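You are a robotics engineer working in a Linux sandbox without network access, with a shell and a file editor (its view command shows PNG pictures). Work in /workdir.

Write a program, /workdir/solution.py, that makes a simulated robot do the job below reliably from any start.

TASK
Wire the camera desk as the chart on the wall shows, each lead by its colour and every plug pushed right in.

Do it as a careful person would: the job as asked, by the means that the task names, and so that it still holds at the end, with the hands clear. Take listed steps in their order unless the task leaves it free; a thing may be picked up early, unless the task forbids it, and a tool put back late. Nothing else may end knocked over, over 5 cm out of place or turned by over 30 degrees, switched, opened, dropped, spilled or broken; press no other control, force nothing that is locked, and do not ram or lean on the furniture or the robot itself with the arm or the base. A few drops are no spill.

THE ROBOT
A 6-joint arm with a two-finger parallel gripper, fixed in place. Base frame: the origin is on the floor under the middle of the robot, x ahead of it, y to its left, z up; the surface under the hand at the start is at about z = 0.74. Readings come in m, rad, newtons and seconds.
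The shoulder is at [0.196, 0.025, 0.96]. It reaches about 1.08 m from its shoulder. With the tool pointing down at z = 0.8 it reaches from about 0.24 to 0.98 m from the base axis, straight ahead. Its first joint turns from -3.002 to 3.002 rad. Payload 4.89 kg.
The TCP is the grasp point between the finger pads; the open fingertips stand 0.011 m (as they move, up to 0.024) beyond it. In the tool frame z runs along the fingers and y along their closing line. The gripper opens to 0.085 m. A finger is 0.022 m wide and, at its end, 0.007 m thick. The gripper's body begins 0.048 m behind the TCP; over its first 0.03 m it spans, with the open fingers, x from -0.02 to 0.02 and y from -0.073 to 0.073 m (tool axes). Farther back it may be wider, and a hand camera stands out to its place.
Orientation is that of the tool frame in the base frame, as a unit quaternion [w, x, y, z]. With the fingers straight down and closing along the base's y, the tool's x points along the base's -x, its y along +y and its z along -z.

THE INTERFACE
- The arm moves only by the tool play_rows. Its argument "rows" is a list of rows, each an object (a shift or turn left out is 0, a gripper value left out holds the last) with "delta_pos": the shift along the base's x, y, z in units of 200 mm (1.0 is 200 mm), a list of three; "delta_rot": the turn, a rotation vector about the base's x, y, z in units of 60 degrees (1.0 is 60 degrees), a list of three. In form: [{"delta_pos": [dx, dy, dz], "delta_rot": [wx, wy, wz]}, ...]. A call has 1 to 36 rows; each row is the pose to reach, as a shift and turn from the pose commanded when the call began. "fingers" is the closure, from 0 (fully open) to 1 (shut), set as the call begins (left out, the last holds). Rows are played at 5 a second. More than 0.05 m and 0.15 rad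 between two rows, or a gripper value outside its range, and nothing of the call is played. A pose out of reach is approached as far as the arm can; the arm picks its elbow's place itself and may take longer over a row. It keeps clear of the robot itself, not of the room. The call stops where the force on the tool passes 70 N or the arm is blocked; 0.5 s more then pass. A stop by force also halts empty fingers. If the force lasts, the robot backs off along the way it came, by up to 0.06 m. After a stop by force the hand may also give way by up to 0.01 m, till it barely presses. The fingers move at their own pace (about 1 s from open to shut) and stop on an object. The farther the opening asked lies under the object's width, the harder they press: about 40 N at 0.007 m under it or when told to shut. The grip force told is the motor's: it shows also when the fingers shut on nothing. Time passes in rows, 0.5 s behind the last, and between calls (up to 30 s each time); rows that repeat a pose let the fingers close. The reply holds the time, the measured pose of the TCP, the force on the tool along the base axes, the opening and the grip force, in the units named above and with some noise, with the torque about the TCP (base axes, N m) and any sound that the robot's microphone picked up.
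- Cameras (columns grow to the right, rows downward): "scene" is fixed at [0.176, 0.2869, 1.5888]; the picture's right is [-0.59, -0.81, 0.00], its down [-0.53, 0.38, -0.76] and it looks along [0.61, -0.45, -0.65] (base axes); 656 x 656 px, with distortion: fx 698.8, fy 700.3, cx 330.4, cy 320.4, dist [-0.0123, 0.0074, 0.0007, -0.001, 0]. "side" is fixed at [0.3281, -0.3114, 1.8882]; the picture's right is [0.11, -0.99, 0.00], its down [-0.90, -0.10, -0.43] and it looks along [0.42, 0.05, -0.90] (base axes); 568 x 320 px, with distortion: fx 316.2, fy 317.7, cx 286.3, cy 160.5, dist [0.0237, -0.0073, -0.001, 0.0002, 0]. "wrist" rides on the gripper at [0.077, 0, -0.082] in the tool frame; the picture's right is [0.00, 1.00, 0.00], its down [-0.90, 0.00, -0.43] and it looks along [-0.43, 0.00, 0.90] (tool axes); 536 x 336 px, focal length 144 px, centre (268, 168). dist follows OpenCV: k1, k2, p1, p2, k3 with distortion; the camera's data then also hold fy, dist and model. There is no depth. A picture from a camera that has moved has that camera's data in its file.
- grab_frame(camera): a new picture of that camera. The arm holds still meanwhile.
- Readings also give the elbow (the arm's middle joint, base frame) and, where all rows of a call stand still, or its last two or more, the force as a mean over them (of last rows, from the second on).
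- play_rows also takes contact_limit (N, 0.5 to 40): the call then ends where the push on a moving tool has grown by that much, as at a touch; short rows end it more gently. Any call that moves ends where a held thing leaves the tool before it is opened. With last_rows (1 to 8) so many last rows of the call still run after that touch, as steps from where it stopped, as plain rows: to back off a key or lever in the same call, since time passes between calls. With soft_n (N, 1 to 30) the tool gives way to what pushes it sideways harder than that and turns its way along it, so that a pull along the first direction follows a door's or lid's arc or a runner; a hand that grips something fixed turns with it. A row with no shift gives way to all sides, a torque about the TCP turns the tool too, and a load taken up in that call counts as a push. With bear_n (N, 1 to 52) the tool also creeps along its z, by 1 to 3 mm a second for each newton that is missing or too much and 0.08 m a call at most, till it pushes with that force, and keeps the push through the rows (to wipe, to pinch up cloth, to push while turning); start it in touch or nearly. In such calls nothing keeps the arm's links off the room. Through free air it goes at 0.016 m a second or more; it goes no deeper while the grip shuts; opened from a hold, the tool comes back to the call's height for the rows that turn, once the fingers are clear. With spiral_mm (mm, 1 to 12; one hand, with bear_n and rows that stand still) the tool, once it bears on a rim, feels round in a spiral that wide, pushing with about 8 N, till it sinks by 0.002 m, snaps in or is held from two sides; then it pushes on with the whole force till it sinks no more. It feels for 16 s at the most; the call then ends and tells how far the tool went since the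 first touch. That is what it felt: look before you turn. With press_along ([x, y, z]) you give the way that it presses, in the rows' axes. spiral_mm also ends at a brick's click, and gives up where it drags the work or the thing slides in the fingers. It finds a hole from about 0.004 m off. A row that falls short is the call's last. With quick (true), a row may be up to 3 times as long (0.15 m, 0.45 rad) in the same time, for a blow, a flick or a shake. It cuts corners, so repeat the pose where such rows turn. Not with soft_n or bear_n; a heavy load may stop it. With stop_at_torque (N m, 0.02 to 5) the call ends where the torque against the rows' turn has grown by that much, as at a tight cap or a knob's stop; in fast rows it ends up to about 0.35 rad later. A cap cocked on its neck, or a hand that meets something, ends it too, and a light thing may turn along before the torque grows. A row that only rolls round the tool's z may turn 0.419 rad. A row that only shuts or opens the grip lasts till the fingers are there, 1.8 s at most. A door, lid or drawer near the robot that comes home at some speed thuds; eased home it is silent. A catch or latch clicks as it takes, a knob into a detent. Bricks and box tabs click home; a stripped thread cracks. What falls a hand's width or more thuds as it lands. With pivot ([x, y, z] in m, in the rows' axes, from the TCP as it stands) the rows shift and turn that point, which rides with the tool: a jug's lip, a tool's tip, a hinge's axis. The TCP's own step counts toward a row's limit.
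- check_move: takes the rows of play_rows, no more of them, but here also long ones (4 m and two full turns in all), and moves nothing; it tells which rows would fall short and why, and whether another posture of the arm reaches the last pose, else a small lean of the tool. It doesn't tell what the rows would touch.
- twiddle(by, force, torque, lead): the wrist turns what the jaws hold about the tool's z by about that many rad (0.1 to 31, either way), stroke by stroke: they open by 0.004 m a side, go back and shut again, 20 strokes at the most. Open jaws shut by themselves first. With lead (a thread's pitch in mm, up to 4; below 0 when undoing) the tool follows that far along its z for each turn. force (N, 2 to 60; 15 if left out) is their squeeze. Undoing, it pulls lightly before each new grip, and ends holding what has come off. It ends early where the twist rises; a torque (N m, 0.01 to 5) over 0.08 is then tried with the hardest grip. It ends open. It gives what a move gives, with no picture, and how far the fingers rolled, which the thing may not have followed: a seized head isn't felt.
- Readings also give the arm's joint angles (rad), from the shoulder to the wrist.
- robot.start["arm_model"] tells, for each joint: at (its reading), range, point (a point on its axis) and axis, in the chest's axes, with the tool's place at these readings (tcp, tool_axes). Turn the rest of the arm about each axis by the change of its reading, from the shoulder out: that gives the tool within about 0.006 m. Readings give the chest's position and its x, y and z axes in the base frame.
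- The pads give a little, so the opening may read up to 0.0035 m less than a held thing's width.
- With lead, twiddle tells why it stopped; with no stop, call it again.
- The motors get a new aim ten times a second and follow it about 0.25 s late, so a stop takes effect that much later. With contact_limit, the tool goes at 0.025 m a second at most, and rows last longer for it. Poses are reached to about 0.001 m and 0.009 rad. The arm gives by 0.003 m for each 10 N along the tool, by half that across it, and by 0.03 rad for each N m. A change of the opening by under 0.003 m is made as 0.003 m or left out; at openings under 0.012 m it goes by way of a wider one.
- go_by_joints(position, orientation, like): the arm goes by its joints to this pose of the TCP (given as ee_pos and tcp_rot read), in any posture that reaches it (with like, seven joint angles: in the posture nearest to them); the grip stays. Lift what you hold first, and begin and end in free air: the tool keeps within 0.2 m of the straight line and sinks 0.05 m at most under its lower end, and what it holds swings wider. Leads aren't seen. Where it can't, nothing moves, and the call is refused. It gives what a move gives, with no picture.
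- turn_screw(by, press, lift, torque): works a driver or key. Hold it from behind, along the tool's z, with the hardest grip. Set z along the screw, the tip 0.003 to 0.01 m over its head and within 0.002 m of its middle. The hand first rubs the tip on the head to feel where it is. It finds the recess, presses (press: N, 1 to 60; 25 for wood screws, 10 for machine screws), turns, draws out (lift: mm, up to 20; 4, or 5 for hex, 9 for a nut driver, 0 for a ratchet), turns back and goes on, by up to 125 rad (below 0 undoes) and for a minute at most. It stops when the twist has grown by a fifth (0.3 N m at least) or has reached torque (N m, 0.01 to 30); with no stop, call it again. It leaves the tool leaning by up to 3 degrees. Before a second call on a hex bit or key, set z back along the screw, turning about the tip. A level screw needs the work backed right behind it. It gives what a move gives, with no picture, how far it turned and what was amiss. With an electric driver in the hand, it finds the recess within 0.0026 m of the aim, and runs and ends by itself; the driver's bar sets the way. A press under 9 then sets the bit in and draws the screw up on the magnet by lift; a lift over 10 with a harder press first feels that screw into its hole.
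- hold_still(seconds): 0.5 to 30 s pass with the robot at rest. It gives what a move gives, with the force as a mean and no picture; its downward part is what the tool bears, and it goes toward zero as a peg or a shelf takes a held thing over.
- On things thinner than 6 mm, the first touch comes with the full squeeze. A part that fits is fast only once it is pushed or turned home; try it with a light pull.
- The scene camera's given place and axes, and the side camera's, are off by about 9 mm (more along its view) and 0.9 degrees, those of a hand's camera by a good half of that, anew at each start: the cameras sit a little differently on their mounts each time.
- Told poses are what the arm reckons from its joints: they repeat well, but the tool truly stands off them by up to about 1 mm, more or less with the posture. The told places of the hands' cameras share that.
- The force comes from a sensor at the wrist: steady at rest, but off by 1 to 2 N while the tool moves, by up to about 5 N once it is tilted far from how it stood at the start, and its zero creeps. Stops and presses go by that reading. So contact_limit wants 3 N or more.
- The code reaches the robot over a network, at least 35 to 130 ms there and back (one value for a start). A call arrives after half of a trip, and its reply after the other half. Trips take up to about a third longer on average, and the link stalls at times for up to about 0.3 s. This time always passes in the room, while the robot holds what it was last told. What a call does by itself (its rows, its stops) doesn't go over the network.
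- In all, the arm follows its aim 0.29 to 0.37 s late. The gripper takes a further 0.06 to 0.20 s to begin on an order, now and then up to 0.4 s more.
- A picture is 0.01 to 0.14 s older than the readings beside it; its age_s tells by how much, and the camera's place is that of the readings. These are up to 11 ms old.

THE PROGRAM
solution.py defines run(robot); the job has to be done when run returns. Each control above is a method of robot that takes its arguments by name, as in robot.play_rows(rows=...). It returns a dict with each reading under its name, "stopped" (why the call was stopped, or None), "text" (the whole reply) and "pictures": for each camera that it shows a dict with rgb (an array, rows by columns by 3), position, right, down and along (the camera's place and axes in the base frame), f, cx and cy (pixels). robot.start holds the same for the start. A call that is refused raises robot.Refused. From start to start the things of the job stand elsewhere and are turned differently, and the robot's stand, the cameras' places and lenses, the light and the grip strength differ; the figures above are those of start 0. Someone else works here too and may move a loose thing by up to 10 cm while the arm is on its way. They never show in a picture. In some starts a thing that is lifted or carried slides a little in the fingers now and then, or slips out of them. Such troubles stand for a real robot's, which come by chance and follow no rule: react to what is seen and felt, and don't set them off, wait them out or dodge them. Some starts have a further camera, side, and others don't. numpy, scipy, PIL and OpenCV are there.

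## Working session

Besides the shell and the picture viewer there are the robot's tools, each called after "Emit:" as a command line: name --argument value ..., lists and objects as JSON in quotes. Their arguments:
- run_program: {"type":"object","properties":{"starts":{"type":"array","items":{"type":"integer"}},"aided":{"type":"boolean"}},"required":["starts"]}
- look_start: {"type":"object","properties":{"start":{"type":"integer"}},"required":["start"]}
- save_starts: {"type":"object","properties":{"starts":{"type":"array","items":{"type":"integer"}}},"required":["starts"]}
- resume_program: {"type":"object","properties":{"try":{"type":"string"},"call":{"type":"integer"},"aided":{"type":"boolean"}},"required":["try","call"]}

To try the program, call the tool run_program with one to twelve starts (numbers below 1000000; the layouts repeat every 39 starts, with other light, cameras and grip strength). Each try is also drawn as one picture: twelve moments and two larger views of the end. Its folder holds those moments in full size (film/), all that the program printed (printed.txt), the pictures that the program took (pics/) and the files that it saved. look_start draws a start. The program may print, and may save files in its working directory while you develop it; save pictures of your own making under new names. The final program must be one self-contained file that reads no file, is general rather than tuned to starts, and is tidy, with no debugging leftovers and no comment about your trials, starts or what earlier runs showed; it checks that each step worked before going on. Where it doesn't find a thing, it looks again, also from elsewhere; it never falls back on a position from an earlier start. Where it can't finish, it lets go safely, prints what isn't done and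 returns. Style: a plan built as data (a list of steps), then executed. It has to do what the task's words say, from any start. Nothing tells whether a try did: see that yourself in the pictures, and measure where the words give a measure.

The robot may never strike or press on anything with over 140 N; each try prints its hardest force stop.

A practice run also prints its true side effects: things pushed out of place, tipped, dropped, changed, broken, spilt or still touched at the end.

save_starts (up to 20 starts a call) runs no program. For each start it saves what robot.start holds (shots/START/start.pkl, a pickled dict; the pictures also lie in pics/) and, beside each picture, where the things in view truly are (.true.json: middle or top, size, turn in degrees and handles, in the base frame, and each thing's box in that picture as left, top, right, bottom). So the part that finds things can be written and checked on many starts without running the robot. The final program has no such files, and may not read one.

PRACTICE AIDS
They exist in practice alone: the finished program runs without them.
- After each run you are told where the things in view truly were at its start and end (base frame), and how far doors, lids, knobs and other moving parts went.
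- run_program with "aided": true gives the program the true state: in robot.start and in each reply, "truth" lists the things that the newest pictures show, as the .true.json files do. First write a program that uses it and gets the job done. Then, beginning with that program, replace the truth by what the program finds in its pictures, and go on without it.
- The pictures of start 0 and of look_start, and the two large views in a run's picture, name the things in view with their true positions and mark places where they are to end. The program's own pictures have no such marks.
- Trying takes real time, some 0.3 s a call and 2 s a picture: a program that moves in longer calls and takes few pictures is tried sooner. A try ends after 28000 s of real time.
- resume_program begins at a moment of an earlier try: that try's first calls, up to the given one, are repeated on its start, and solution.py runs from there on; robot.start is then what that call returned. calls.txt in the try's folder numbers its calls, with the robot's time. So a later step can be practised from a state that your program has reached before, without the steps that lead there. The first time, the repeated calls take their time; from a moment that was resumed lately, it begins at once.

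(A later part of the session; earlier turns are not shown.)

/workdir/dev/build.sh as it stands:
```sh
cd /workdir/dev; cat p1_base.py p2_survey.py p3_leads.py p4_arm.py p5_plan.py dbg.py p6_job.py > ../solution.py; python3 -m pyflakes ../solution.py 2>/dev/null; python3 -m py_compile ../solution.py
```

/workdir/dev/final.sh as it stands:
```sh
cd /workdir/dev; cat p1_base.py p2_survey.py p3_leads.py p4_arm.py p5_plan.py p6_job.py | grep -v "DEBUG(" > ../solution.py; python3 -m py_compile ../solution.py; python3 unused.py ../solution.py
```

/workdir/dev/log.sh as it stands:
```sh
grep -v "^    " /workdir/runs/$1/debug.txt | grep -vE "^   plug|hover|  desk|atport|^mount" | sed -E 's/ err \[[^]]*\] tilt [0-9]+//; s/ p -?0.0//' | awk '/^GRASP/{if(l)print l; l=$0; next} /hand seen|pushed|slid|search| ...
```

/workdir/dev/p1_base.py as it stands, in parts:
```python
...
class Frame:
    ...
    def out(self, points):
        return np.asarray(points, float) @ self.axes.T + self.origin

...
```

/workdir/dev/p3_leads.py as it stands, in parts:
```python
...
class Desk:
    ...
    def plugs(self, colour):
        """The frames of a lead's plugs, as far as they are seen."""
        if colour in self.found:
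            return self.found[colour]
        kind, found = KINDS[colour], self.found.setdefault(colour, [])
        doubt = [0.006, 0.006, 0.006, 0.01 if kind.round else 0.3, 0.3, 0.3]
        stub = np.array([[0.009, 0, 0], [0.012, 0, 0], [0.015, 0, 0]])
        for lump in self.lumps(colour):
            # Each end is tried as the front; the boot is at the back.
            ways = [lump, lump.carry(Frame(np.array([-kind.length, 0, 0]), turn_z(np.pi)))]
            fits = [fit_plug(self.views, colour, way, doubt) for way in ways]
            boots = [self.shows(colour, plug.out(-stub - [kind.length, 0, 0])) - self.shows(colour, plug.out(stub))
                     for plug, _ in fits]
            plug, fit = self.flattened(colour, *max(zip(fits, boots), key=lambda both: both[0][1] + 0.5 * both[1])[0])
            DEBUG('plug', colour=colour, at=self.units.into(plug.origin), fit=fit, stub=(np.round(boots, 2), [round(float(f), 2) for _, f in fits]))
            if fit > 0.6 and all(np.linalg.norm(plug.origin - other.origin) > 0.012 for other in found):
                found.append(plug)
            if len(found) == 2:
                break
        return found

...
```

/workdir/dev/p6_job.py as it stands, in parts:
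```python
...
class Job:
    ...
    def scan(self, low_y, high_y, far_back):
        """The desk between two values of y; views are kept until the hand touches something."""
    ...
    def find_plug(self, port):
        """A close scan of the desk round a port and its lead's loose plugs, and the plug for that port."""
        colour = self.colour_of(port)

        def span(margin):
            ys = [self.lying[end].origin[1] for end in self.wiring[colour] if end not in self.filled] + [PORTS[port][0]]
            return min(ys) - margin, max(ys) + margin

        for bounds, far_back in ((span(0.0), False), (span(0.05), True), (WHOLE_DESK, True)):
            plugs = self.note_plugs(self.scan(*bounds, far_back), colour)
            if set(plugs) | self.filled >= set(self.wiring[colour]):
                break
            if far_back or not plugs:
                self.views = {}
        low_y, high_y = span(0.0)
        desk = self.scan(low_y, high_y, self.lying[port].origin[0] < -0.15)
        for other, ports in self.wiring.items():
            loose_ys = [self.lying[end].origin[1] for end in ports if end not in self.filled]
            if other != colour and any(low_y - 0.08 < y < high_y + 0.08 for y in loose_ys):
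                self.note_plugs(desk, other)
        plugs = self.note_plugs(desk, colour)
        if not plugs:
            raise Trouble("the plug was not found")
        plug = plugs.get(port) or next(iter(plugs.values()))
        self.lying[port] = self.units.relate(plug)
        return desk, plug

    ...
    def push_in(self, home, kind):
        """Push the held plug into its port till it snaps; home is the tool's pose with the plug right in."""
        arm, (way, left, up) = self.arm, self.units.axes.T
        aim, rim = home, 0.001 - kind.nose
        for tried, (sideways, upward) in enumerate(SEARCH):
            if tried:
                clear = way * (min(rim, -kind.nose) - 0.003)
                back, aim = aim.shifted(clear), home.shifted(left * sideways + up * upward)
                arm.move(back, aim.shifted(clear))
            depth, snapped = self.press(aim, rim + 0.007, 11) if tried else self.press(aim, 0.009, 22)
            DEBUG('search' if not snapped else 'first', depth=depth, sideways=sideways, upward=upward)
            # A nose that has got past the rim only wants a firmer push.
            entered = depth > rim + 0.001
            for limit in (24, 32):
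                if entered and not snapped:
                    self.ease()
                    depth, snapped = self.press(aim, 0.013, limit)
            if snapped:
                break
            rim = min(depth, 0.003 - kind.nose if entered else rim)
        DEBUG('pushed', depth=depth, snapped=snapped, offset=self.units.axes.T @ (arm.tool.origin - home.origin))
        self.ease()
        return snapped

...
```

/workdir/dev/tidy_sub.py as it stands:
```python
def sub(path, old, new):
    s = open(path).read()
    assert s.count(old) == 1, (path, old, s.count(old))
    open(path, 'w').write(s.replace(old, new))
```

Emit:
run_program --starts '[234,235,236,237,238,239,240,242,243,245,247,248]' --aided true

```text
start 234: the program ran to its end; ended at 875 s after 605 calls; force stops 0; side effects: none; picture: runs/018_start234/film.png
truly, at the start (base frame, m): red lead middle [0.597, -0.014, 0.743]; red plug middle [0.705, 0.028, 0.747], turned -88.0 degrees; red plug middle [0.708, -0.047, 0.747], turned -88.0 degrees; blue lead middle [0.627, -0.17, 0.743]; blue plug middle [0.737, -0.133, 0.747], turned -90.0 degrees; blue plug middle [0.736, -0.208, 0.747], turned -90.0 degrees; yellow lead middle [0.616, -0.328, 0.743]; yellow plug middle [0.717, -0.27, 0.747], turned -79.0 degrees; yellow plug middle [0.731, -0.343, 0.747], turned -79.0 degrees; green lead middle [0.665, -0.377, 0.748]; green plug middle [0.788, -0.41, 0.747], turned -123.0 degrees; green plug middle [0.748, -0.473, 0.747], turned -123.0 degrees; purple lead middle [0.67, -0.574, 0.743]; purple plug middle [0.781, -0.539, 0.747], turned -91.0 degrees; purple plug middle [0.779, -0.614, 0.747], turned -91.0 degrees
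truly, at the end (base frame, m): red lead middle [0.721, -0.076, 0.763]; red plug middle [0.825, 0.014, 0.78], turned -89.0 degrees; red plug middle [0.825, -0.165, 0.781], turned -90.0 degrees; blue lead middle [0.719, -0.149, 0.761]; blue plug middle [0.825, -0.08, 0.78], turned -90.0 degrees; blue plug middle [0.825, -0.218, 0.781], turned -90.0 degrees; yellow lead middle [0.723, -0.365, 0.759]; yellow plug middle [0.825, -0.27, 0.78], turned -90.0 degrees; yellow plug middle [0.825, -0.46, 0.78], turned -91.0 degrees; green lead middle [0.727, -0.439, 0.764]; green plug middle [0.836, -0.323, 0.78], turned -90.0 degrees; green plug middle [0.836, -0.555, 0.78], turned -90.0 degrees; purple lead middle [0.737, -0.513, 0.767]; purple plug middle [0.825, -0.376, 0.78], turned -89.0 degrees; purple plug middle [0.825, -0.65, 0.78], turned -91.0 degrees
blue lead, switcher CAM 2: the plug did not go in; looking again
END {'tug': 6, 'TROUBLE': 1, 'search': 16, 'slid': 0} clock 875.4 filled 10 bad {}

start 235: the program ran to its end; ended at 560 s after 372 calls; force stops 0; side effects: none; picture: runs/018_start235/film.png
truly, at the start (base frame, m): red lead middle [0.516, -0.067, 0.743]; red plug middle [0.63, -0.05, 0.747], turned -100.0 degrees; red plug middle [0.617, -0.124, 0.747], turned -100.0 degrees; blue lead middle [0.559, -0.175, 0.743]; blue plug middle [0.681, -0.179, 0.747], turned -120.0 degrees; blue plug middle [0.643, -0.244, 0.747], turned -120.0 degrees; yellow lead middle [0.578, -0.399, 0.743]; yellow plug middle [0.654, -0.312, 0.747], turned -60.0 degrees; yellow plug middle [0.692, -0.376, 0.747], turned -60.0 degrees; green lead middle [0.535, -0.537, 0.744]; green plug middle [0.638, -0.455, 0.747], turned -67.0 degrees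; green plug middle [0.655, -0.527, 0.747], turned -65.0 degrees; purple lead middle [0.575, -0.627, 0.745]; purple plug middle [0.689, -0.647, 0.747], turned -119.0 degrees; purple plug middle [0.653, -0.713, 0.747], turned -119.0 degrees
truly, at the end (base frame, m): red lead middle [0.621, -0.125, 0.763]; red plug middle [0.725, -0.035, 0.78], turned -90.0 degrees; red plug middle [0.726, -0.215, 0.78], turned -90.0 degrees; blue lead middle [0.62, -0.214, 0.76]; blue plug middle [0.726, -0.13, 0.78], turned -90.0 degrees; blue plug middle [0.725, -0.267, 0.78], turned -90.0 degrees; yellow lead middle [0.626, -0.411, 0.761]; yellow plug middle [0.725, -0.32, 0.78], turned -89.0 degrees; yellow plug middle [0.725, -0.51, 0.78], turned -90.0 degrees; green lead middle [0.65, -0.475, 0.765]; green plug middle [0.736, -0.373, 0.78], turned -90.0 degrees; green plug middle [0.736, -0.605, 0.78], turned -91.0 degrees; purple lead middle [0.645, -0.557, 0.771]; purple plug middle [0.725, -0.426, 0.78], turned -87.0 degrees; purple plug middle [0.725, -0.7, 0.78], turned -91.0 degrees
END {'tug': 1, 'TROUBLE': 0, 'search': 0, 'slid': 0} clock 560.4 filled 10 bad {}

start 236: the program ran to its end; ended at 685 s after 447 calls; force stops 0; side effects: none; picture: runs/018_start236/film.png
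truly, at the start (base frame, m): red lead middle [0.63, -0.074, 0.743]; red plug middle [0.719, 0.0, 0.747], turned -69.0 degrees; red plug middle [0.746, -0.07, 0.747], turned -69.0 degrees; blue lead middle [0.618, -0.204, 0.745]; blue plug middle [0.711, -0.13, 0.747], turned -70.0 degrees; blue plug middle [0.731, -0.204, 0.748], turned -70.0 degrees; yellow lead middle [0.646, -0.305, 0.744]; yellow plug middle [0.753, -0.269, 0.747], turned -91.0 degrees; yellow plug middle [0.758, -0.345, 0.747], turned -92.0 degrees; green lead middle [0.625, -0.349, 0.746]; green plug middle [0.746, -0.309, 0.747], turned -87.0 degrees; green plug middle [0.745, -0.383, 0.747], turned -89.0 degrees; purple lead middle [0.603, -0.54, 0.743]; purple plug middle [0.718, -0.552, 0.747], turned -115.0 degrees; purple plug middle [0.687, -0.62, 0.747], turned -115.0 degrees
truly, at the end (base frame, m): red lead middle [0.721, -0.074, 0.763]; red plug middle [0.826, 0.015, 0.78], turned -90.0 degrees; red plug middle [0.825, -0.165, 0.78], turned -91.0 degrees; blue lead middle [0.719, -0.15, 0.76]; blue plug middle [0.825, -0.08, 0.78], turned -90.0 degrees; blue plug middle [0.825, -0.218, 0.78], turned -90.0 degrees; yellow lead middle [0.723, -0.365, 0.759]; yellow plug middle [0.825, -0.27, 0.78], turned -90.0 degrees; yellow plug middle [0.825, -0.46, 0.78], turned -90.0 degrees; green lead middle [0.729, -0.439, 0.763]; green plug middle [0.836, -0.323, 0.78], turned -90.0 degrees; green plug middle [0.836, -0.555, 0.78], turned -90.0 degrees; purple lead middle [0.736, -0.513, 0.767]; purple plug middle [0.825, -0.376, 0.78], turned -89.0 degrees; purple plug middle [0.825, -0.65, 0.78], turned -91.0 degrees
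green lead, switcher MIC: something lay under the fingers; looking again
yellow lead, switcher MONITOR: the plug slid too far in the fingers; looking again
yellow lead, switcher MONITOR: the plug slipped out; looking again
END {'tug': 1, 'TROUBLE': 3, 'search': 1, 'slid': 1} clock 685.0 filled 10 bad {}

start 237: the program ran to its end; ended at 625 s after 390 calls; force stops 0; side effects: none; picture: runs/018_start237/film.png
truly, at the start (base frame, m): red lead middle [0.696, 0.091, 0.746]; red plug middle [0.813, 0.09, 0.747], turned -109.0 degrees; red plug middle [0.786, 0.018, 0.747], turned -110.0 degrees; blue lead middle [0.672, -0.019, 0.745]; blue plug middle [0.789, -0.026, 0.748], turned -113.0 degrees; blue plug middle [0.754, -0.106, 0.747], turned -116.0 degrees; yellow lead middle [0.615, -0.198, 0.743]; yellow plug middle [0.73, -0.182, 0.747], turned -101.0 degrees; yellow plug middle [0.716, -0.256, 0.747], turned -101.0 degrees; green lead middle [0.575, -0.355, 0.743]; green plug middle [0.701, -0.343, 0.747], turned -102.0 degrees; green plug middle [0.686, -0.416, 0.747], turned -102.0 degrees; purple lead middle [0.549, -0.522, 0.743]; purple plug middle [0.661, -0.494, 0.747], turned -95.0 degrees; purple plug middle [0.655, -0.568, 0.747], turned -95.0 degrees
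truly, at the end (base frame, m): red lead middle [0.722, -0.022, 0.769]; red plug middle [0.825, 0.065, 0.78], turned -89.0 degrees; red plug middle [0.825, -0.115, 0.78], turned -91.0 degrees; blue lead middle [0.729, -0.124, 0.76]; blue plug middle [0.825, -0.031, 0.78], turned -87.0 degrees; blue plug middle [0.825, -0.168, 0.78], turned -90.0 degrees; yellow lead middle [0.723, -0.315, 0.759]; yellow plug middle [0.825, -0.22, 0.779], turned -89.0 degrees; yellow plug middle [0.825, -0.41, 0.78], turned -91.0 degrees; green lead middle [0.729, -0.389, 0.763]; green plug middle [0.836, -0.273, 0.78], turned -90.0 degrees; green plug middle [0.836, -0.505, 0.78], turned -90.0 degrees; purple lead middle [0.737, -0.463, 0.767]; purple plug middle [0.825, -0.326, 0.78], turned -89.0 degrees; purple plug middle [0.825, -0.6, 0.78], turned -90.0 degrees
END {'tug': 1, 'TROUBLE': 0, 'search': 3, 'slid': 0} clock 624.7 filled 10 bad {}

start 238: the program ran to its end; ended at 598 s after 410 calls; force stops 0; side effects: none; picture: runs/018_start238/film.png
truly, at the start (base frame, m): red lead middle [0.681, 0.134, 0.743]; red plug middle [0.797, 0.142, 0.747], turned -105.0 degrees; red plug middle [0.777, 0.069, 0.747], turned -105.0 degrees; blue lead middle [0.593, -0.072, 0.744]; blue plug middle [0.708, -0.044, 0.747], turned -95.0 degrees; blue plug middle [0.695, -0.131, 0.748], turned -101.0 degrees; yellow lead middle [0.686, -0.148, 0.743]; yellow plug middle [0.798, -0.121, 0.747], turned -96.0 degrees; yellow plug middle [0.791, -0.196, 0.747], turned -95.0 degrees; green lead middle [0.66, -0.319, 0.743]; green plug middle [0.786, -0.319, 0.747], turned -107.0 degrees; green plug middle [0.764, -0.391, 0.747], turned -107.0 degrees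; purple lead middle [0.633, -0.538, 0.743]; purple plug middle [0.745, -0.508, 0.747], turned -93.0 degrees; purple plug middle [0.74, -0.583, 0.747], turned -93.0 degrees
truly, at the end (base frame, m): red lead middle [0.721, 0.024, 0.763]; red plug middle [0.825, 0.114, 0.78], turned -89.0 degrees; red plug middle [0.825, -0.065, 0.78], turned -91.0 degrees; blue lead middle [0.719, -0.048, 0.76]; blue plug middle [0.825, 0.02, 0.78], turned -90.0 degrees; blue plug middle [0.825, -0.118, 0.78], turned -90.0 degrees; yellow lead middle [0.723, -0.265, 0.759]; yellow plug middle [0.825, -0.171, 0.78], turned -89.0 degrees; yellow plug middle [0.825, -0.36, 0.78], turned -91.0 degrees; green lead middle [0.73, -0.34, 0.759]; green plug middle [0.836, -0.223, 0.78], turned -89.0 degrees; green plug middle [0.836, -0.455, 0.78], turned -90.0 degrees; purple lead middle [0.737, -0.413, 0.766]; purple plug middle [0.825, -0.276, 0.78], turned -89.0 degrees; purple plug middle [0.825, -0.55, 0.779], turned -90.0 degrees
END {'tug': 2, 'TROUBLE': 0, 'search': 0, 'slid': 0} clock 597.7 filled 10 bad {}

start 239: the program ran to its end; ended at 710 s after 471 calls; force stops 0; side effects: none; picture: runs/018_start239/film.png
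truly, at the start (base frame, m): red lead middle [0.689, 0.057, 0.743]; red plug middle [0.795, 0.104, 0.747], turned -85.0 degrees; red plug middle [0.801, 0.029, 0.747], turned -85.0 degrees; blue lead middle [0.672, -0.207, 0.745]; blue plug middle [0.741, -0.112, 0.747], turned -54.0 degrees; blue plug middle [0.781, -0.175, 0.747], turned -56.0 degrees; yellow lead middle [0.61, -0.271, 0.743]; yellow plug middle [0.7, -0.197, 0.747], turned -70.0 degrees; yellow plug middle [0.725, -0.27, 0.747], turned -70.0 degrees; green lead middle [0.627, -0.454, 0.743]; green plug middle [0.719, -0.369, 0.747], turned -65.0 degrees; green plug middle [0.751, -0.437, 0.747], turned -65.0 degrees; purple lead middle [0.693, -0.605, 0.743]; purple plug middle [0.801, -0.564, 0.747], turned -88.0 degrees; purple plug middle [0.804, -0.639, 0.747], turned -88.0 degrees
truly, at the end (base frame, m): red lead middle [0.721, -0.025, 0.763]; red plug middle [0.825, 0.065, 0.78], turned -90.0 degrees; red plug middle [0.825, -0.115, 0.78], turned -90.0 degrees; blue lead middle [0.719, -0.099, 0.76]; blue plug middle [0.825, -0.03, 0.78], turned -90.0 degrees; blue plug middle [0.825, -0.168, 0.78], turned -90.0 degrees; yellow lead middle [0.723, -0.315, 0.76]; yellow plug middle [0.825, -0.22, 0.78], turned -89.0 degrees; yellow plug middle [0.825, -0.41, 0.78], turned -90.0 degrees; green lead middle [0.729, -0.39, 0.763]; green plug middle [0.836, -0.273, 0.78], turned -89.0 degrees; green plug middle [0.836, -0.505, 0.78], turned -90.0 degrees; purple lead middle [0.737, -0.463, 0.768]; purple plug middle [0.825, -0.325, 0.78], turned -89.0 degrees; purple plug middle [0.825, -0.6, 0.78], turned -90.0 degrees
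END {'tug': 3, 'TROUBLE': 0, 'search': 8, 'slid': 0} clock 710.3 filled 10 bad {}

start 240: the program ran to its end; ended at 1006 s after 682 calls; force stops 0; side effects: none; picture: runs/018_start240/film.png
truly, at the start (base frame, m): red lead middle [0.558, 0.041, 0.745]; red plug middle [0.658, 0.099, 0.747], turned -79.0 degrees; red plug middle [0.673, 0.025, 0.747], turned -79.0 degrees; blue lead middle [0.514, -0.051, 0.744]; blue plug middle [0.631, -0.038, 0.748], turned -102.0 degrees; blue plug middle [0.609, -0.117, 0.747], turned -106.0 degrees; yellow lead middle [0.563, -0.162, 0.743]; yellow plug middle [0.686, -0.148, 0.747], turned -114.0 degrees; yellow plug middle [0.656, -0.217, 0.747], turned -114.0 degrees; green lead middle [0.552, -0.383, 0.743]; green plug middle [0.658, -0.316, 0.747], turned -74.0 degrees; green plug middle [0.678, -0.388, 0.747], turned -75.0 degrees; purple lead middle [0.6, -0.495, 0.743]; purple plug middle [0.716, -0.484, 0.747], turned -103.0 degrees; purple plug middle [0.697, -0.557, 0.747], turned -104.0 degrees
truly, at the end (base frame, m): red lead middle [0.622, 0.025, 0.76]; red plug middle [0.725, 0.115, 0.78], turned -90.0 degrees; red plug middle [0.725, -0.065, 0.78], turned -91.0 degrees; blue lead middle [0.638, -0.041, 0.766]; blue plug middle [0.725, -0.118, 0.78], turned -90.0 degrees; blue plug middle [0.726, 0.02, 0.78], turned -90.0 degrees; yellow lead middle [0.623, -0.28, 0.761]; yellow plug middle [0.725, -0.17, 0.78], turned -89.0 degrees; yellow plug middle [0.725, -0.36, 0.78], turned -91.0 degrees; green lead middle [0.629, -0.339, 0.764]; green plug middle [0.736, -0.223, 0.78], turned -90.0 degrees; green plug middle [0.736, -0.455, 0.78], turned -90.0 degrees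; purple lead middle [0.637, -0.414, 0.768]; purple plug middle [0.725, -0.276, 0.78], turned -89.0 degrees; purple plug middle [0.725, -0.55, 0.78], turned -91.0 degrees
yellow lead, switcher MONITOR: something lay under the fingers; looking again
purple lead, switcher RECORD: the plug slipped out; looking again
purple lead, RECORDER in: the plug was not found; looking again
purple lead, RECORDER in: the plug slipped out; looking again
END {'tug': 7, 'TROUBLE': 4, 'search': 0, 'slid': 0} clock 1006.4 filled 10 bad {}

start 242: the program ran to its end; ended at 732 s after 502 calls; force stops 0; side effects: none; picture: runs/018_start242/film.png
truly, at the start (base frame, m): red lead middle [0.696, 0.025, 0.743]; red plug middle [0.81, 0.046, 0.747], turned -98.0 degrees; red plug middle [0.799, -0.028, 0.747], turned -98.0 degrees; blue lead middle [0.604, -0.127, 0.743]; blue plug middle [0.708, -0.078, 0.747], turned -83.0 degrees; blue plug middle [0.718, -0.153, 0.747], turned -83.0 degrees; yellow lead middle [0.688, -0.166, 0.745]; yellow plug middle [0.803, -0.147, 0.747], turned -100.0 degrees; yellow plug middle [0.79, -0.221, 0.747], turned -100.0 degrees; green lead middle [0.612, -0.366, 0.743]; green plug middle [0.738, -0.372, 0.747], turned -110.0 degrees; green plug middle [0.712, -0.443, 0.747], turned -110.0 degrees; purple lead middle [0.532, -0.51, 0.743]; purple plug middle [0.648, -0.498, 0.747], turned -103.0 degrees; purple plug middle [0.631, -0.571, 0.747], turned -103.0 degrees
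truly, at the end (base frame, m): red lead middle [0.721, -0.025, 0.762]; red plug middle [0.825, 0.065, 0.78], turned -90.0 degrees; red plug middle [0.825, -0.115, 0.779], turned -91.0 degrees; blue lead middle [0.719, -0.098, 0.76]; blue plug middle [0.825, -0.03, 0.78], turned -90.0 degrees; blue plug middle [0.825, -0.168, 0.78], turned -90.0 degrees; yellow lead middle [0.723, -0.313, 0.76]; yellow plug middle [0.825, -0.22, 0.78], turned -89.0 degrees; yellow plug middle [0.825, -0.41, 0.78], turned -91.0 degrees; green lead middle [0.73, -0.389, 0.76]; green plug middle [0.836, -0.273, 0.78], turned -90.0 degrees; green plug middle [0.836, -0.505, 0.78], turned -90.0 degrees; purple lead middle [0.737, -0.462, 0.767]; purple plug middle [0.825, -0.325, 0.78], turned -90.0 degrees; purple plug middle [0.825, -0.6, 0.78], turned -91.0 degrees
blue lead, switcher CAM 2: the plug slipped out; looking again
END {'tug': 3, 'TROUBLE': 1, 'search': 0, 'slid': 0} clock 731.8 filled 10 bad {}

start 243: the program ran to its end; ended at 782 s after 519 calls; force stops 0; side effects: none; picture: runs/018_start243/film.png
truly, at the start (base frame, m): red lead middle [0.535, 0.066, 0.743]; red plug middle [0.642, 0.11, 0.747], turned -86.0 degrees; red plug middle [0.647, 0.035, 0.747], turned -86.0 degrees; blue lead middle [0.475, -0.204, 0.743]; blue plug middle [0.587, -0.175, 0.747], turned -95.0 degrees; blue plug middle [0.581, -0.25, 0.747], turned -95.0 degrees; yellow lead middle [0.569, -0.297, 0.749]; yellow plug middle [0.673, -0.243, 0.747], turned -81.0 degrees; yellow plug middle [0.685, -0.317, 0.747], turned -81.0 degrees; green lead middle [0.545, -0.466, 0.743]; green plug middle [0.631, -0.379, 0.747], turned -57.0 degrees; green plug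 middle [0.672, -0.441, 0.747], turned -57.0 degrees; purple lead middle [0.505, -0.579, 0.743]; purple plug middle [0.599, -0.512, 0.747], turned -73.0 degrees; purple plug middle [0.621, -0.584, 0.747], turned -73.0 degrees
truly, at the end (base frame, m): red lead middle [0.622, -0.025, 0.76]; red plug middle [0.725, 0.065, 0.78], turned -89.0 degrees; red plug middle [0.725, -0.115, 0.78], turned -91.0 degrees; blue lead middle [0.623, -0.119, 0.763]; blue plug middle [0.725, -0.03, 0.78], turned -90.0 degrees; blue plug middle [0.725, -0.168, 0.78], turned -90.0 degrees; yellow lead middle [0.631, -0.285, 0.767]; yellow plug middle [0.725, -0.22, 0.78], turned -90.0 degrees; yellow plug middle [0.725, -0.41, 0.78], turned -91.0 degrees; green lead middle [0.628, -0.385, 0.764]; green plug middle [0.736, -0.273, 0.78], turned -90.0 degrees; green plug middle [0.736, -0.505, 0.78], turned -90.0 degrees; purple lead middle [0.637, -0.462, 0.768]; purple plug middle [0.725, -0.325, 0.78], turned -89.0 degrees; purple plug middle [0.725, -0.6, 0.78], turned -90.0 degrees
red lead, OVERHEAD out: the plug slid too far in the fingers; looking again
yellow lead, switcher MONITOR: something lay under the fingers; looking again
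purple lead, switcher RECORD: the plug slipped out; looking again
purple lead, RECORDER in: the purple plug is not where it was seen; looking again
END {'tug': 4, 'TROUBLE': 4, 'search': 0, 'slid': 1} clock 781.9 filled 10 bad {}

start 245: the program ran to its end; ended at 611 s after 380 calls; force stops 0; side effects: none; picture: runs/018_start245/film.png
truly, at the start (base frame, m): red lead middle [0.675, -0.007, 0.743]; red plug middle [0.79, 0.012, 0.747], turned -99.0 degrees; red plug middle [0.778, -0.062, 0.747], turned -99.0 degrees; blue lead middle [0.694, -0.147, 0.743]; blue plug middle [0.809, -0.145, 0.747], turned -108.0 degrees; blue plug middle [0.787, -0.217, 0.747], turned -108.0 degrees; yellow lead middle [0.658, -0.388, 0.745]; yellow plug middle [0.744, -0.31, 0.747], turned -68.0 degrees; yellow plug middle [0.774, -0.379, 0.747], turned -66.0 degrees; green lead middle [0.657, -0.428, 0.745]; green plug middle [0.785, -0.483, 0.747], turned -126.0 degrees; green plug middle [0.72, -0.511, 0.747], turned -117.0 degrees; purple lead middle [0.575, -0.594, 0.743]; purple plug middle [0.686, -0.559, 0.747], turned -91.0 degrees; purple plug middle [0.684, -0.634, 0.747], turned -91.0 degrees
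truly, at the end (base frame, m): red lead middle [0.721, -0.076, 0.763]; red plug middle [0.825, 0.015, 0.78], turned -89.0 degrees; red plug middle [0.825, -0.165, 0.78], turned -90.0 degrees; blue lead middle [0.719, -0.148, 0.76]; blue plug middle [0.825, -0.08, 0.78], turned -90.0 degrees; blue plug middle [0.825, -0.218, 0.78], turned -90.0 degrees; yellow lead middle [0.723, -0.365, 0.761]; yellow plug middle [0.825, -0.27, 0.78], turned -89.0 degrees; yellow plug middle [0.825, -0.46, 0.78], turned -91.0 degrees; green lead middle [0.73, -0.439, 0.761]; green plug middle [0.836, -0.323, 0.78], turned -90.0 degrees; green plug middle [0.836, -0.555, 0.78], turned -90.0 degrees; purple lead middle [0.737, -0.512, 0.767]; purple plug middle [0.825, -0.376, 0.78], turned -89.0 degrees; purple plug middle [0.825, -0.65, 0.78], turned -91.0 degrees
purple lead, RECORDER in: the plug slid too far in the fingers; looking again
END {'tug': 1, 'TROUBLE': 1, 'search': 1, 'slid': 1} clock 610.5 filled 10 bad {}

start 247: the program ran to its end; ended at 662 s after 438 calls; force stops 0; side effects: none; picture: runs/018_start247/film.png
truly, at the start (base frame, m): red lead middle [0.609, -0.013, 0.743]; red plug middle [0.71, 0.044, 0.747], turned -80.0 degrees; red plug middle [0.724, -0.03, 0.747], turned -80.0 degrees; blue lead middle [0.567, -0.184, 0.743]; blue plug middle [0.664, -0.121, 0.747], turned -76.0 degrees; blue plug middle [0.682, -0.194, 0.747], turned -76.0 degrees; yellow lead middle [0.631, -0.343, 0.743]; yellow plug middle [0.74, -0.316, 0.747], turned -90.0 degrees; yellow plug middle [0.74, -0.391, 0.747], turned -90.0 degrees; green lead middle [0.52, -0.446, 0.743]; green plug middle [0.638, -0.405, 0.747], turned -88.0 degrees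; green plug middle [0.641, -0.48, 0.747], turned -88.0 degrees; purple lead middle [0.565, -0.585, 0.743]; purple plug middle [0.676, -0.553, 0.747], turned -93.0 degrees; purple plug middle [0.672, -0.628, 0.747], turned -93.0 degrees
truly, at the end (base frame, m): red lead middle [0.671, -0.075, 0.763]; red plug middle [0.775, 0.015, 0.78], turned -90.0 degrees; red plug middle [0.775, -0.165, 0.78], turned -90.0 degrees; blue lead middle [0.669, -0.149, 0.76]; blue plug middle [0.775, -0.08, 0.78], turned -90.0 degrees; blue plug middle [0.775, -0.217, 0.78], turned -90.0 degrees; yellow lead middle [0.673, -0.359, 0.76]; yellow plug middle [0.775, -0.27, 0.78], turned -89.0 degrees; yellow plug middle [0.775, -0.46, 0.78], turned -91.0 degrees; green lead middle [0.679, -0.439, 0.763]; green plug middle [0.786, -0.323, 0.78], turned -90.0 degrees; green plug middle [0.786, -0.555, 0.78], turned -90.0 degrees; purple lead middle [0.687, -0.513, 0.768]; purple plug middle [0.775, -0.375, 0.78], turned -89.0 degrees; purple plug middle [0.775, -0.65, 0.78], turned -90.0 degrees
END {'tug': 3, 'TROUBLE': 0, 'search': 0, 'slid': 0} clock 661.5 filled 10 bad {}

start 248: the program ran to its end; ended at 582 s after 372 calls; force stops 0; side effects: none; picture: runs/018_start248/film.png
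truly, at the start (base frame, m): red lead middle [0.64, 0.131, 0.743]; red plug middle [0.745, 0.18, 0.747], turned -84.0 degrees; red plug middle [0.753, 0.105, 0.747], turned -84.0 degrees; blue lead middle [0.613, -0.133, 0.743]; blue plug middle [0.642, -0.027, 0.747], turned -41.0 degrees; blue plug middle [0.737, -0.081, 0.747], turned -53.0 degrees; yellow lead middle [0.606, -0.155, 0.745]; yellow plug middle [0.723, -0.152, 0.748], turned -106.0 degrees; yellow plug middle [0.699, -0.222, 0.747], turned -108.0 degrees; green lead middle [0.57, -0.391, 0.743]; green plug middle [0.676, -0.324, 0.747], turned -75.0 degrees; green plug middle [0.696, -0.396, 0.747], turned -75.0 degrees; purple lead middle [0.577, -0.523, 0.743]; purple plug middle [0.674, -0.46, 0.747], turned -76.0 degrees; purple plug middle [0.693, -0.533, 0.747], turned -76.0 degrees
truly, at the end (base frame, m): red lead middle [0.671, 0.025, 0.761]; red plug middle [0.775, 0.115, 0.779], turned -90.0 degrees; red plug middle [0.775, -0.065, 0.78], turned -91.0 degrees; blue lead middle [0.669, -0.048, 0.76]; blue plug middle [0.775, 0.02, 0.779], turned -90.0 degrees; blue plug middle [0.775, -0.118, 0.78], turned -90.0 degrees; yellow lead middle [0.673, -0.266, 0.759]; yellow plug middle [0.775, -0.171, 0.78], turned -88.0 degrees; yellow plug middle [0.775, -0.36, 0.78], turned -91.0 degrees; green lead middle [0.68, -0.339, 0.759]; green plug middle [0.786, -0.223, 0.78], turned -90.0 degrees; green plug middle [0.786, -0.455, 0.78], turned -90.0 degrees; purple lead middle [0.687, -0.413, 0.766]; purple plug middle [0.775, -0.276, 0.78], turned -89.0 degrees; purple plug middle [0.775, -0.55, 0.78], turned -90.0 degrees
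END {'tug': 1, 'TROUBLE': 0, 'search': 5, 'slid': 1} clock 581.7 filled 10 bad {}
```

```bash
cd /workdir/dev; for r in $(ls -d ../runs/018_* | xargs -n1 basename); do H=1 bash log.sh $r 600 | grep -E "\| S-|snapped=False|not where|not found" | sed -E "s/^/$r /" | cut -c5-400; done; grep -n -B12 "not where" ../runs/018_start243/debug.txt | grep -v "^[0-9]*-    t" | cut -c1-200;  grep -B40 "not found" ../runs/018_start240/debug.txt | grep -v "^    " | cut -c1-200; H=1 bash log.sh 018_start240 200 | tail -9
```

```text
start234 blue CAM 2 [-82.6 57. 7.] h -32 L15 o34 | [0.8 0. -0.8] -1.5 f0.91 T[-0.4 0. -0.1] -0.0 | [-1.1 -0. 0.2] 5.0 f0.88 T[0.4 -0. -0.9] 7.7 | S-0.0072 | S-0.0099 | S-0.0076 | S0.0015 | S0.0007 | S0.001 | S0.0012 | S0.0015 | S0.0007 | S0.0004 | S0.0012 | D0.0072 snapped=False [7.2 -2. -2.6] | TROUBLE the plug did not go in
start234 green COOK MIC out [-89.8 -232.4 7.] h -47 L15 o27 | [0.3 -0. 0.6] 1.3 f0.73 T[-0.6 0.3 -0.1] -0.0 | [0.2 -0. -0.2] 4.1 f0.87 T[-1.4 0.3 -0.3] -1.2 | S-0.0072 | D0.0038 
start234 purple RECORDER in [-124.3 -357.1 7.] h -70 L30 o34 | [0.7 0. -0.7] -2.3 f0.91 T[-0.4 0.6 -0.1] 0.0 | [1.9 -0. 0.7] 4.6 f0.88 T[-1.1 -0. 0.6] 2.5 | S-0.009 | S-0.009 | S-0.0085 | S-0.0059 | D0.0001 
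start236 purple RECORDER in [-136.9 -346.7 7.] h -71 L30 o34 | [1.3 0. -0.9] -2.4 f0.92 T[0.9 -0.3 -0.9] -0.0 | [1.2 0. 0.8] 2.3 f0.76 T[-1.3 -0.4 -0.3] 2.3 | S-0.0061 | D-0.0002 
start236 blue RESEAT CAM 2 [-0. 52.8 40.5] h 0 p 4.6 L15 o34 | pushed snapped=False [1.3 -0.3 0.7]
start237 yellow MONITOR [-95.4 34.4 7.] h -11 L15 o34 | [0.6 -0. -0.4] -0.0 f0.93 T[0.3 0.4 -0.4] -0.0 | [0.9 0. 0.4] 1.3 f0.92 T[-0.4 -0.4 0.3] 0.2 | S-0.0081 | S-0.0086 | S-0.0047 | D0.0002 
start239 purple RECORD [-24.4 -343.1 7.] h 2 L15 o34 | [0.6 -0. -0.1] -0.1 f0.92 T[0.4 0.3 -0.3] 0.0 | [0.4 -0. -0.] 1.3 f0.91 T[-0.6 -0.3 0.3] 0.2 | S-0.0092 | S-0.0095 | S-0.0096 | S-0.0056 | D-0.0004 
start239 purple RECORDER in [-91.9 -323.5 7.] h -55 L20 o34 | [1. 0. -0.9] -1.6 f0.88 T[-0.1 -1. -0.3] -0.0 | [-0.1 -0. 1.] 3.2 f0.88 T[-1.4 0.2 1.] 1.5 | S-0.0086 | S-0.0091 | S-0.0089 | S-0.0052 | D0.0003 
start240 purple RECORDER in [-66.7 -306.3 7.] h -49 BLOCKED | tug purple spot=[-170.5 -223.2 2.8] width=0.005 shift=[-21.7 45. 0.] | TROUBLE the plug was not found
start243 purple RECORDER in [-74.1 -332.3 7.] h -52 BLOCKED | tug purple spot=[-93.7 -307. 7.] width=0.021 shift=[-112.1 66.8 0.] | TROUBLE the purple plug is not where it was seen
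start245 green MIC [-67.2 -199.9 7.] h -48 L15 o27 | [-0.6 -0. 0.3] 1.4 f0.75 T[-1.3 -0.4 -0.] -2.0 | [0.5 -0. 0.3] 0.7 f0.88 T[-1. -0. -0.5] -3.4 | S-0.006 | D0.0013 
start248 red OVERHEAD out [-49.6 317.3 7.] h 45 L15 o34 | [1.2 -0. -0.6] -1.2 f0.88 T[-0.1 -0.4 -1.5] -0.0 | [-1.9 -0. 2.3] 4.8 f0.79 T[-0.8 -0.8 -0.2] 7.4 | slid by=[-2.2 -0. 2.2] pitch=3.1273 | S-0.0092 | S-0.0118 | S-0.0121 | S-0.0098 | D-0.0014 
start248 purple RECORDER in [-85.4 -330.1 7.] h -59 L15 o34 | [0.5 -0. -0.4] -0.4 f0.79 T[0.1 -0.9 -1.5] -0.0 | [-1.2 -0. 0.6] 3.4 f0.88 T[-2.4 -0.8 -0.9] 3.2 | S-0.0048 | D0.0021 
703-    look 187
705-    look 188
707-    look 189
708-  desk 40 10 views, look 189
709-   plug green [   0.9 -284.5   40.1] 0.98 (array([-0.33,  0.46]), [0.82, 0.98])
710-  tug colour=purple ahead=False spot=[ -93.7 -307.     7. ] width=0.021 shift=[-112.1   66.8    0. ]
712-    look 190
713-  hover shift=[0. 0. 0.] fit=0.0
714:  TROUBLE what=the purple plug is not where it was seen
  desk 46 6 views, look 209
   plug purple [   0.4 -104.6   42.3] 0.81 (array([-0.17,  0.11]), [0.77, 0.81])
   plug purple [ -30.8 -104.7   40.7] 0.73 (array([-0.11,  0.06]), [0.73, 0.42])
  desk 47 12 views, look 221
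   plug purple [   0.  -105.    42.4] 0.82 (array([-0.19,  0.15]), [0.73, 0.82])
   plug purple [ -94.6 -268.2    8.3] 0.71 (array([-0.41,  0.41]), [0.67, 0.71])
  desk 48 6 views, look 221
   plug purple [   0.3 -105.1   42.4] 0.75 (array([-0.28,  0.22]), [0.74, 0.75])
   plug purple [ -30.3 -104.7   40.4] 0.73 (array([-0.22, -0.01]), [0.73, 0.54])
  TROUBLE what=the plug was not found
purple RECORD [-9.5 -316.6 7.] h -12 L15 o34 | [-0.6 0. 0.9] 1.5 f0.85 T[-0.1 0.3 -0.6] -0.0 | TROUBLE the plug slipped out
purple RECORD [-14.7 -313.7 7.] h -13 L15 o34 | [-0.2 0. 1.] 1.1 f0.85 T[0.2 -0.2 -0.6] 0.0 | [-0. 0. -0.5] -0.9 f0.85 T[0.7 0.4 -1.9] -1.1 | D0.0006 
green COOK MIC out [-53.9 -217.4 7.] h -33 BLOCKED | tug green spot=[-200.2 -119.8 3.3] width=0.005 shift=[21.2 45.3 0.]
green COOK MIC out [-72.4 -211.2 7.] h -46 BLOCKED | tug green spot=[-199.9 -107.6 2.6] width=0.005 shift=[25.4 70.6 0.]
green COOK MIC out [-71.3 -159.4 7.] h -36 L15 o27 | [-0.9 0. 0.9] 1.7 f0.8 T[0. -0.8 -0.6] 0.0 | [-0.4 0.1 1.] 0.7 f0.87 T[0.8 -0.2 -1.4] -1.9 | D0.0014 
purple RECORDER in [-66.7 -306.3 7.] h -49 BLOCKED | tug purple spot=[-170.5 -223.2 2.8] width=0.005 shift=[-21.7 45. 0.] | TROUBLE the plug was not found
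purple RECORDER in [-94.7 -268.3 7.] h -54 BLOCKED | tug purple spot=[-167. -195.3 3.] width=0.005 shift=[-92. 91.8 0.]
purple RECORDER in [-230.2 -215.5 7.] h -87 L15 o34 | [0.9 -0. 0.3] 0.0 f0.73 T[1.3 -0.5 -0.6] -0.0 | TROUBLE the plug slipped out
purple RECORDER in [-213.5 -216.2 7.] h -83 L15 o34 | [0.9 -0. 0.4] 0.0 f0.83 T[1.6 0.2 -0.6] 0.0 | [-0.5 0. 1.2] 0.4 f0.92 T[0.8 -0.3 -0.9] -0.2 | D-0.0011 
```

```bash
cd /workdir/dev; grep -A26 "hand seen \[-1.1 -0.   0.2\] 5.0" ../runs/018_start234/debug.txt | cut -c1-190; grep -A12 "snapped=False offset=\[ 7.2" ../runs/018_start234/debug.txt | cut -c1-190 | head -9; H=1 bash log.sh 018_start234 200 | grep -A3 "blue CAM 2" | cut -c1-200
```

```text
  hand seen [-1.1 -0.   0.2] 5.0 fit 0.88 true [ 0.4 -0.  -0.9] 7.7
    t203.1 at [-42.1  51.6  61.9] err [-0.2 -0.7  0.8] [-6.  1.  2.] F [-0.2, -1.0, 0.0] gap 0.0212  
    t205.5 at [-31.1  52.7  60.9] err [-16.2   0.5  -0.2] [-4. 13.  2.] F [-3.1, 1.8, -0.5] gap 0.0212 con=22.00 ['stopped in row 9: TOUCH']
  search depth=-0.0072 sideways=0.0 upward=0.0
    t206.7 at [-35.3  51.5  63.5] err [ 0.6 -0.8  0.4] [  3. -14.  -5.] F [-0.2, -1.4, -0.4] gap 0.0212  
    t208.1 at [-33.8  51.5  63.5] err [-8.9 -0.7  0.4] [ 1. -9. -6.] F [-1.0, -0.9, -0.4] gap 0.0212 con=11.00 ['stopped in row 4: TOUCH']
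  search depth=-0.0099 sideways=0.0 upward=0.002
    t209.3 at [-36.3  52.1  59.3] err [ 0.5 -0.2  0.2] [-3.  1.  4.] F [-0.4, -1.0, 0.0] gap 0.0212  
    t210.9 at [-31.5  52.4  60.2] err [-4.7  0.2  1.1] [-3.  7.  4.] F [-1.6, -0.8, -0.1] gap 0.0212 con=11.00 ['stopped in row 5: TOUCH']
  search depth=-0.0076 sideways=0.0 upward=-0.002
    t211.9 at [-31.5  52.5  60.3] err [-0.5  0.1  0.1] [-0.  2. -0.] F [-3.6, -1.3, 0.2] gap 0.0212  
    t213.5 at [-30.6  52.8  60.1] err [-19.7   0.6   1. ] [ 4. 15.  3.] F [-2.0, -1.2, -0.7] gap 0.0212 con=24.00 ['stopped in row 5: TOUCH']
    t214.5 at [-30.7  52.8  59.9] err [-0.6  0.  -0.2] [-6. -6.  1.] F [-5.3, 0.5, -0.1] gap 0.0212  
    t217.0 at [-19.1  52.6  56.5] err [-8.2  0.4 -2.6] [ 6. 19.  1.] F [-28.9, 3.7, -0.2] gap 0.0208 con=32.00 
    t218.2 at [-35.1  53.4  61.2] err [ 0.8 -0.4  0.1] [ -2. -14.   2.] F [0.0, -0.8, -0.4] gap 0.0208  
    t220.2 at [-22.4  53.   60.8] err [ 0.5 -0.7 -0.3] [ -2. -11.   2.] F [0.1, -1.2, -0.3] gap 0.0208 con=11.00 
  search depth=0.0015 sideways=0.0015 upward=0.0
    t221.3 at [-21.9  53.1  60.9] err [-0.  -0.6 -0.2] [ -4. -11.   2.] F [-1.9, -1.6, -0.2] gap 0.0208  
    t222.9 at [-20.9  53.   60.6] err [-10.   -0.7  -0.5] [ 4. -1. -1.] F [-0.7, -1.2, -0.3] gap 0.0208 con=24.00 ['stopped in row 5: TOUCH']
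    t224.0 at [-20.4  53.3  60.6] err [0.  0.3 0. ] [ -8. -12.   1.] F [-1.1, -1.4, -0.3] gap 0.0208  
    t225.6 at [-19.1  53.4  60. ] err [-8.2 -0.3 -1.1] [-2. 11. -2.] F [-25.7, -0.3, 0.6] gap 0.0208 con=32.00 
    t226.8 at [-35.6  51.3  61.1] err [0.3 0.5 0. ] [ -4. -11.  -0.] F [-0.1, -0.5, -0.3] gap 0.0208  
    t228.9 at [-23.2  51.   61.1] err [-0.3  0.3  0. ] [ -4. -11.  -0.] F [-0.4, -1.0, -0.1] gap 0.0208 con=11.00 
  search depth=0.0007 sideways=-0.0015 upward=0.0
    t229.9 at [-23.3  51.   61.2] err [-0.6  0.3  0.1] [ -4. -11.  -0.] F [-0.6, -0.7, 0.0] gap 0.0208  
    t231.8 at [-18.5  50.6  61.2] err [-7.6 -0.1  0.1] [-2.  7. -2.] F [-0.8, -0.8, -0.4] gap 0.0208 con=24.00 ['stopped in row 6: TOUCH']
    t232.8 at [-18.5  50.7  60.9] err [-0.5  0.1 -0.3] [0. 0. 0.] F [-0.4, -0.9, -0.3] gap 0.0208  
  pushed depth=0.0072 snapped=False offset=[ 7.2 -2.  -2.6]
    t287.0 at [-16.9  50.2  58.4] err [-0.7 -0.5 -0.7] [0. 1. 0.] F [-4.4, -1.7, 0.0] gap 0.0208  
    t294.9 at [-107.9   72.7   49.5] err [ 0.2  0.  -0.3] [-2.  3.  4.] F [-0.8, -0.6, 0.3] gap 0.0212 con=12.00 
    t296.7 at [-102.1   68.7   31.6] err [ 0.9 -0.7  4.3] [-2.  3.  4.] F [-1.9, -1.9, 9.2] gap 0.0208 con=12.00 
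    t298.5 at [-102.1   68.8   31.7] err [ 0.9 -0.6  4.4] [-2.  3.  4.] F [-1.0, -0.6, 0.6] gap 0.0291 fin=0.66 ['mean force: [-0.94, -0.42, 0.61]']
    t302.1 at [-116.3   77.7   94.4] err [ 0.  -0.4 -0.6] [0. 0. 0.] F [-0.8, -0.9, 0.0] gap 0.0288 con=8.00 
  TROUBLE what=the plug did not go in
    t304.0 at [-190.1  200.3  169.6] err [-0.1  0.3 -0.4] [-1. -2.  4.] F [-0.4, -1.4, -0.2] gap 0.0853 fin=0.01 
    look 60
blue CAM 2 [-82.6 57. 7.] h -32 L15 o34 | [0.8 0. -0.8] -1.5 f0.91 T[-0.4 0. -0.1] -0.0 | [-1.1 -0. 0.2] 5.0 f0.88 T[0.4 -0. -0.9] 7.7 | S-0.0072 | S-0.0099 | S-0.0076 | S0.0015 | S0.0007 | S0.001 | S
blue CAM 2 [-92.4 60.2 7.] h -38 L15 o34 | [1. -0. -1.1] -1.2 f0.92 T[0. 0.7 -0.1] 0.0 | [0.8 0. 0.7] 2.9 f0.92 T[-1.1 -0.1 0.9] 1.1 | D0.0005 
red CAM 1 [-55.6 226.2 7.] h -11 L15 o34 | [0.3 -0. -0.5] 0.2 f0.92 T[-0.4 0.4 -0.1] 0.0 | [1.1 -0. -0.3] 1.4 f0.84 T[-0.5 -0.2 0.4] -0.0 | D0.0003 
yellow MONITOR [-109. 3.7 7.] h 12 L15 o34 | [0.5 -0. -0.2] 0.3 f0.92 T[0.1 0. -0.1] -0.0 | [0.9 -0. -0.3] 1.9 f0.88 T[-0.8 0.3 -0.1] -0.2 | D0.0006 
green MIC [-45.4 -148.6 7.] h -42 L15 o27 | [-0.9 -0. 1.2] 2.5 f0.87 T[-1.1 -0. -0.1] -0.0 | [1.1 -0. -0.2] 3.3 f0.87 T[0. -0.1 -1.1] -2.0 | D0.0019 
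```

```bash
cd /workdir/dev; cat > e3.py <<'EOF'
from tidy_sub import sub
sub('p6_job.py','''            if snapped:
                break
            rim = min(''','''            # A hand that gets home without the snap has slid along the plug.
            if snapped or depth > -0.002:
                break
            rim = min(''')
sub('p3_leads.py','''            if fit > 0.6 and all(np.linalg.norm(plug.origin - other.origin) > 0.012 for other in found):''',
'''            if fit > 0.6 and all(np.linalg.norm(plug.out(middle) - other.out(middle)) > 0.012 for other in found):''')
sub('p3_leads.py','''        stub = np.array([[0.009, 0, 0], [0.012, 0, 0], [0.015, 0, 0]])
''','''        stub, middle = np.array([[0.009, 0, 0], [0.012, 0, 0], [0.015, 0, 0]]), [-kind.length / 2, 0, 0]
''')
sub('p6_job.py','''        desk = self.scan(low_y, high_y, self.lying[port].origin[0] < -0.15)
''','''        desk = self.scan(low_y, high_y, far_back or self.lying[port].origin[0] < -0.15)
''')
EOF
python3 e3.py; bash final.sh; bash build.sh
```

```text
unused def run
undefined set()
```

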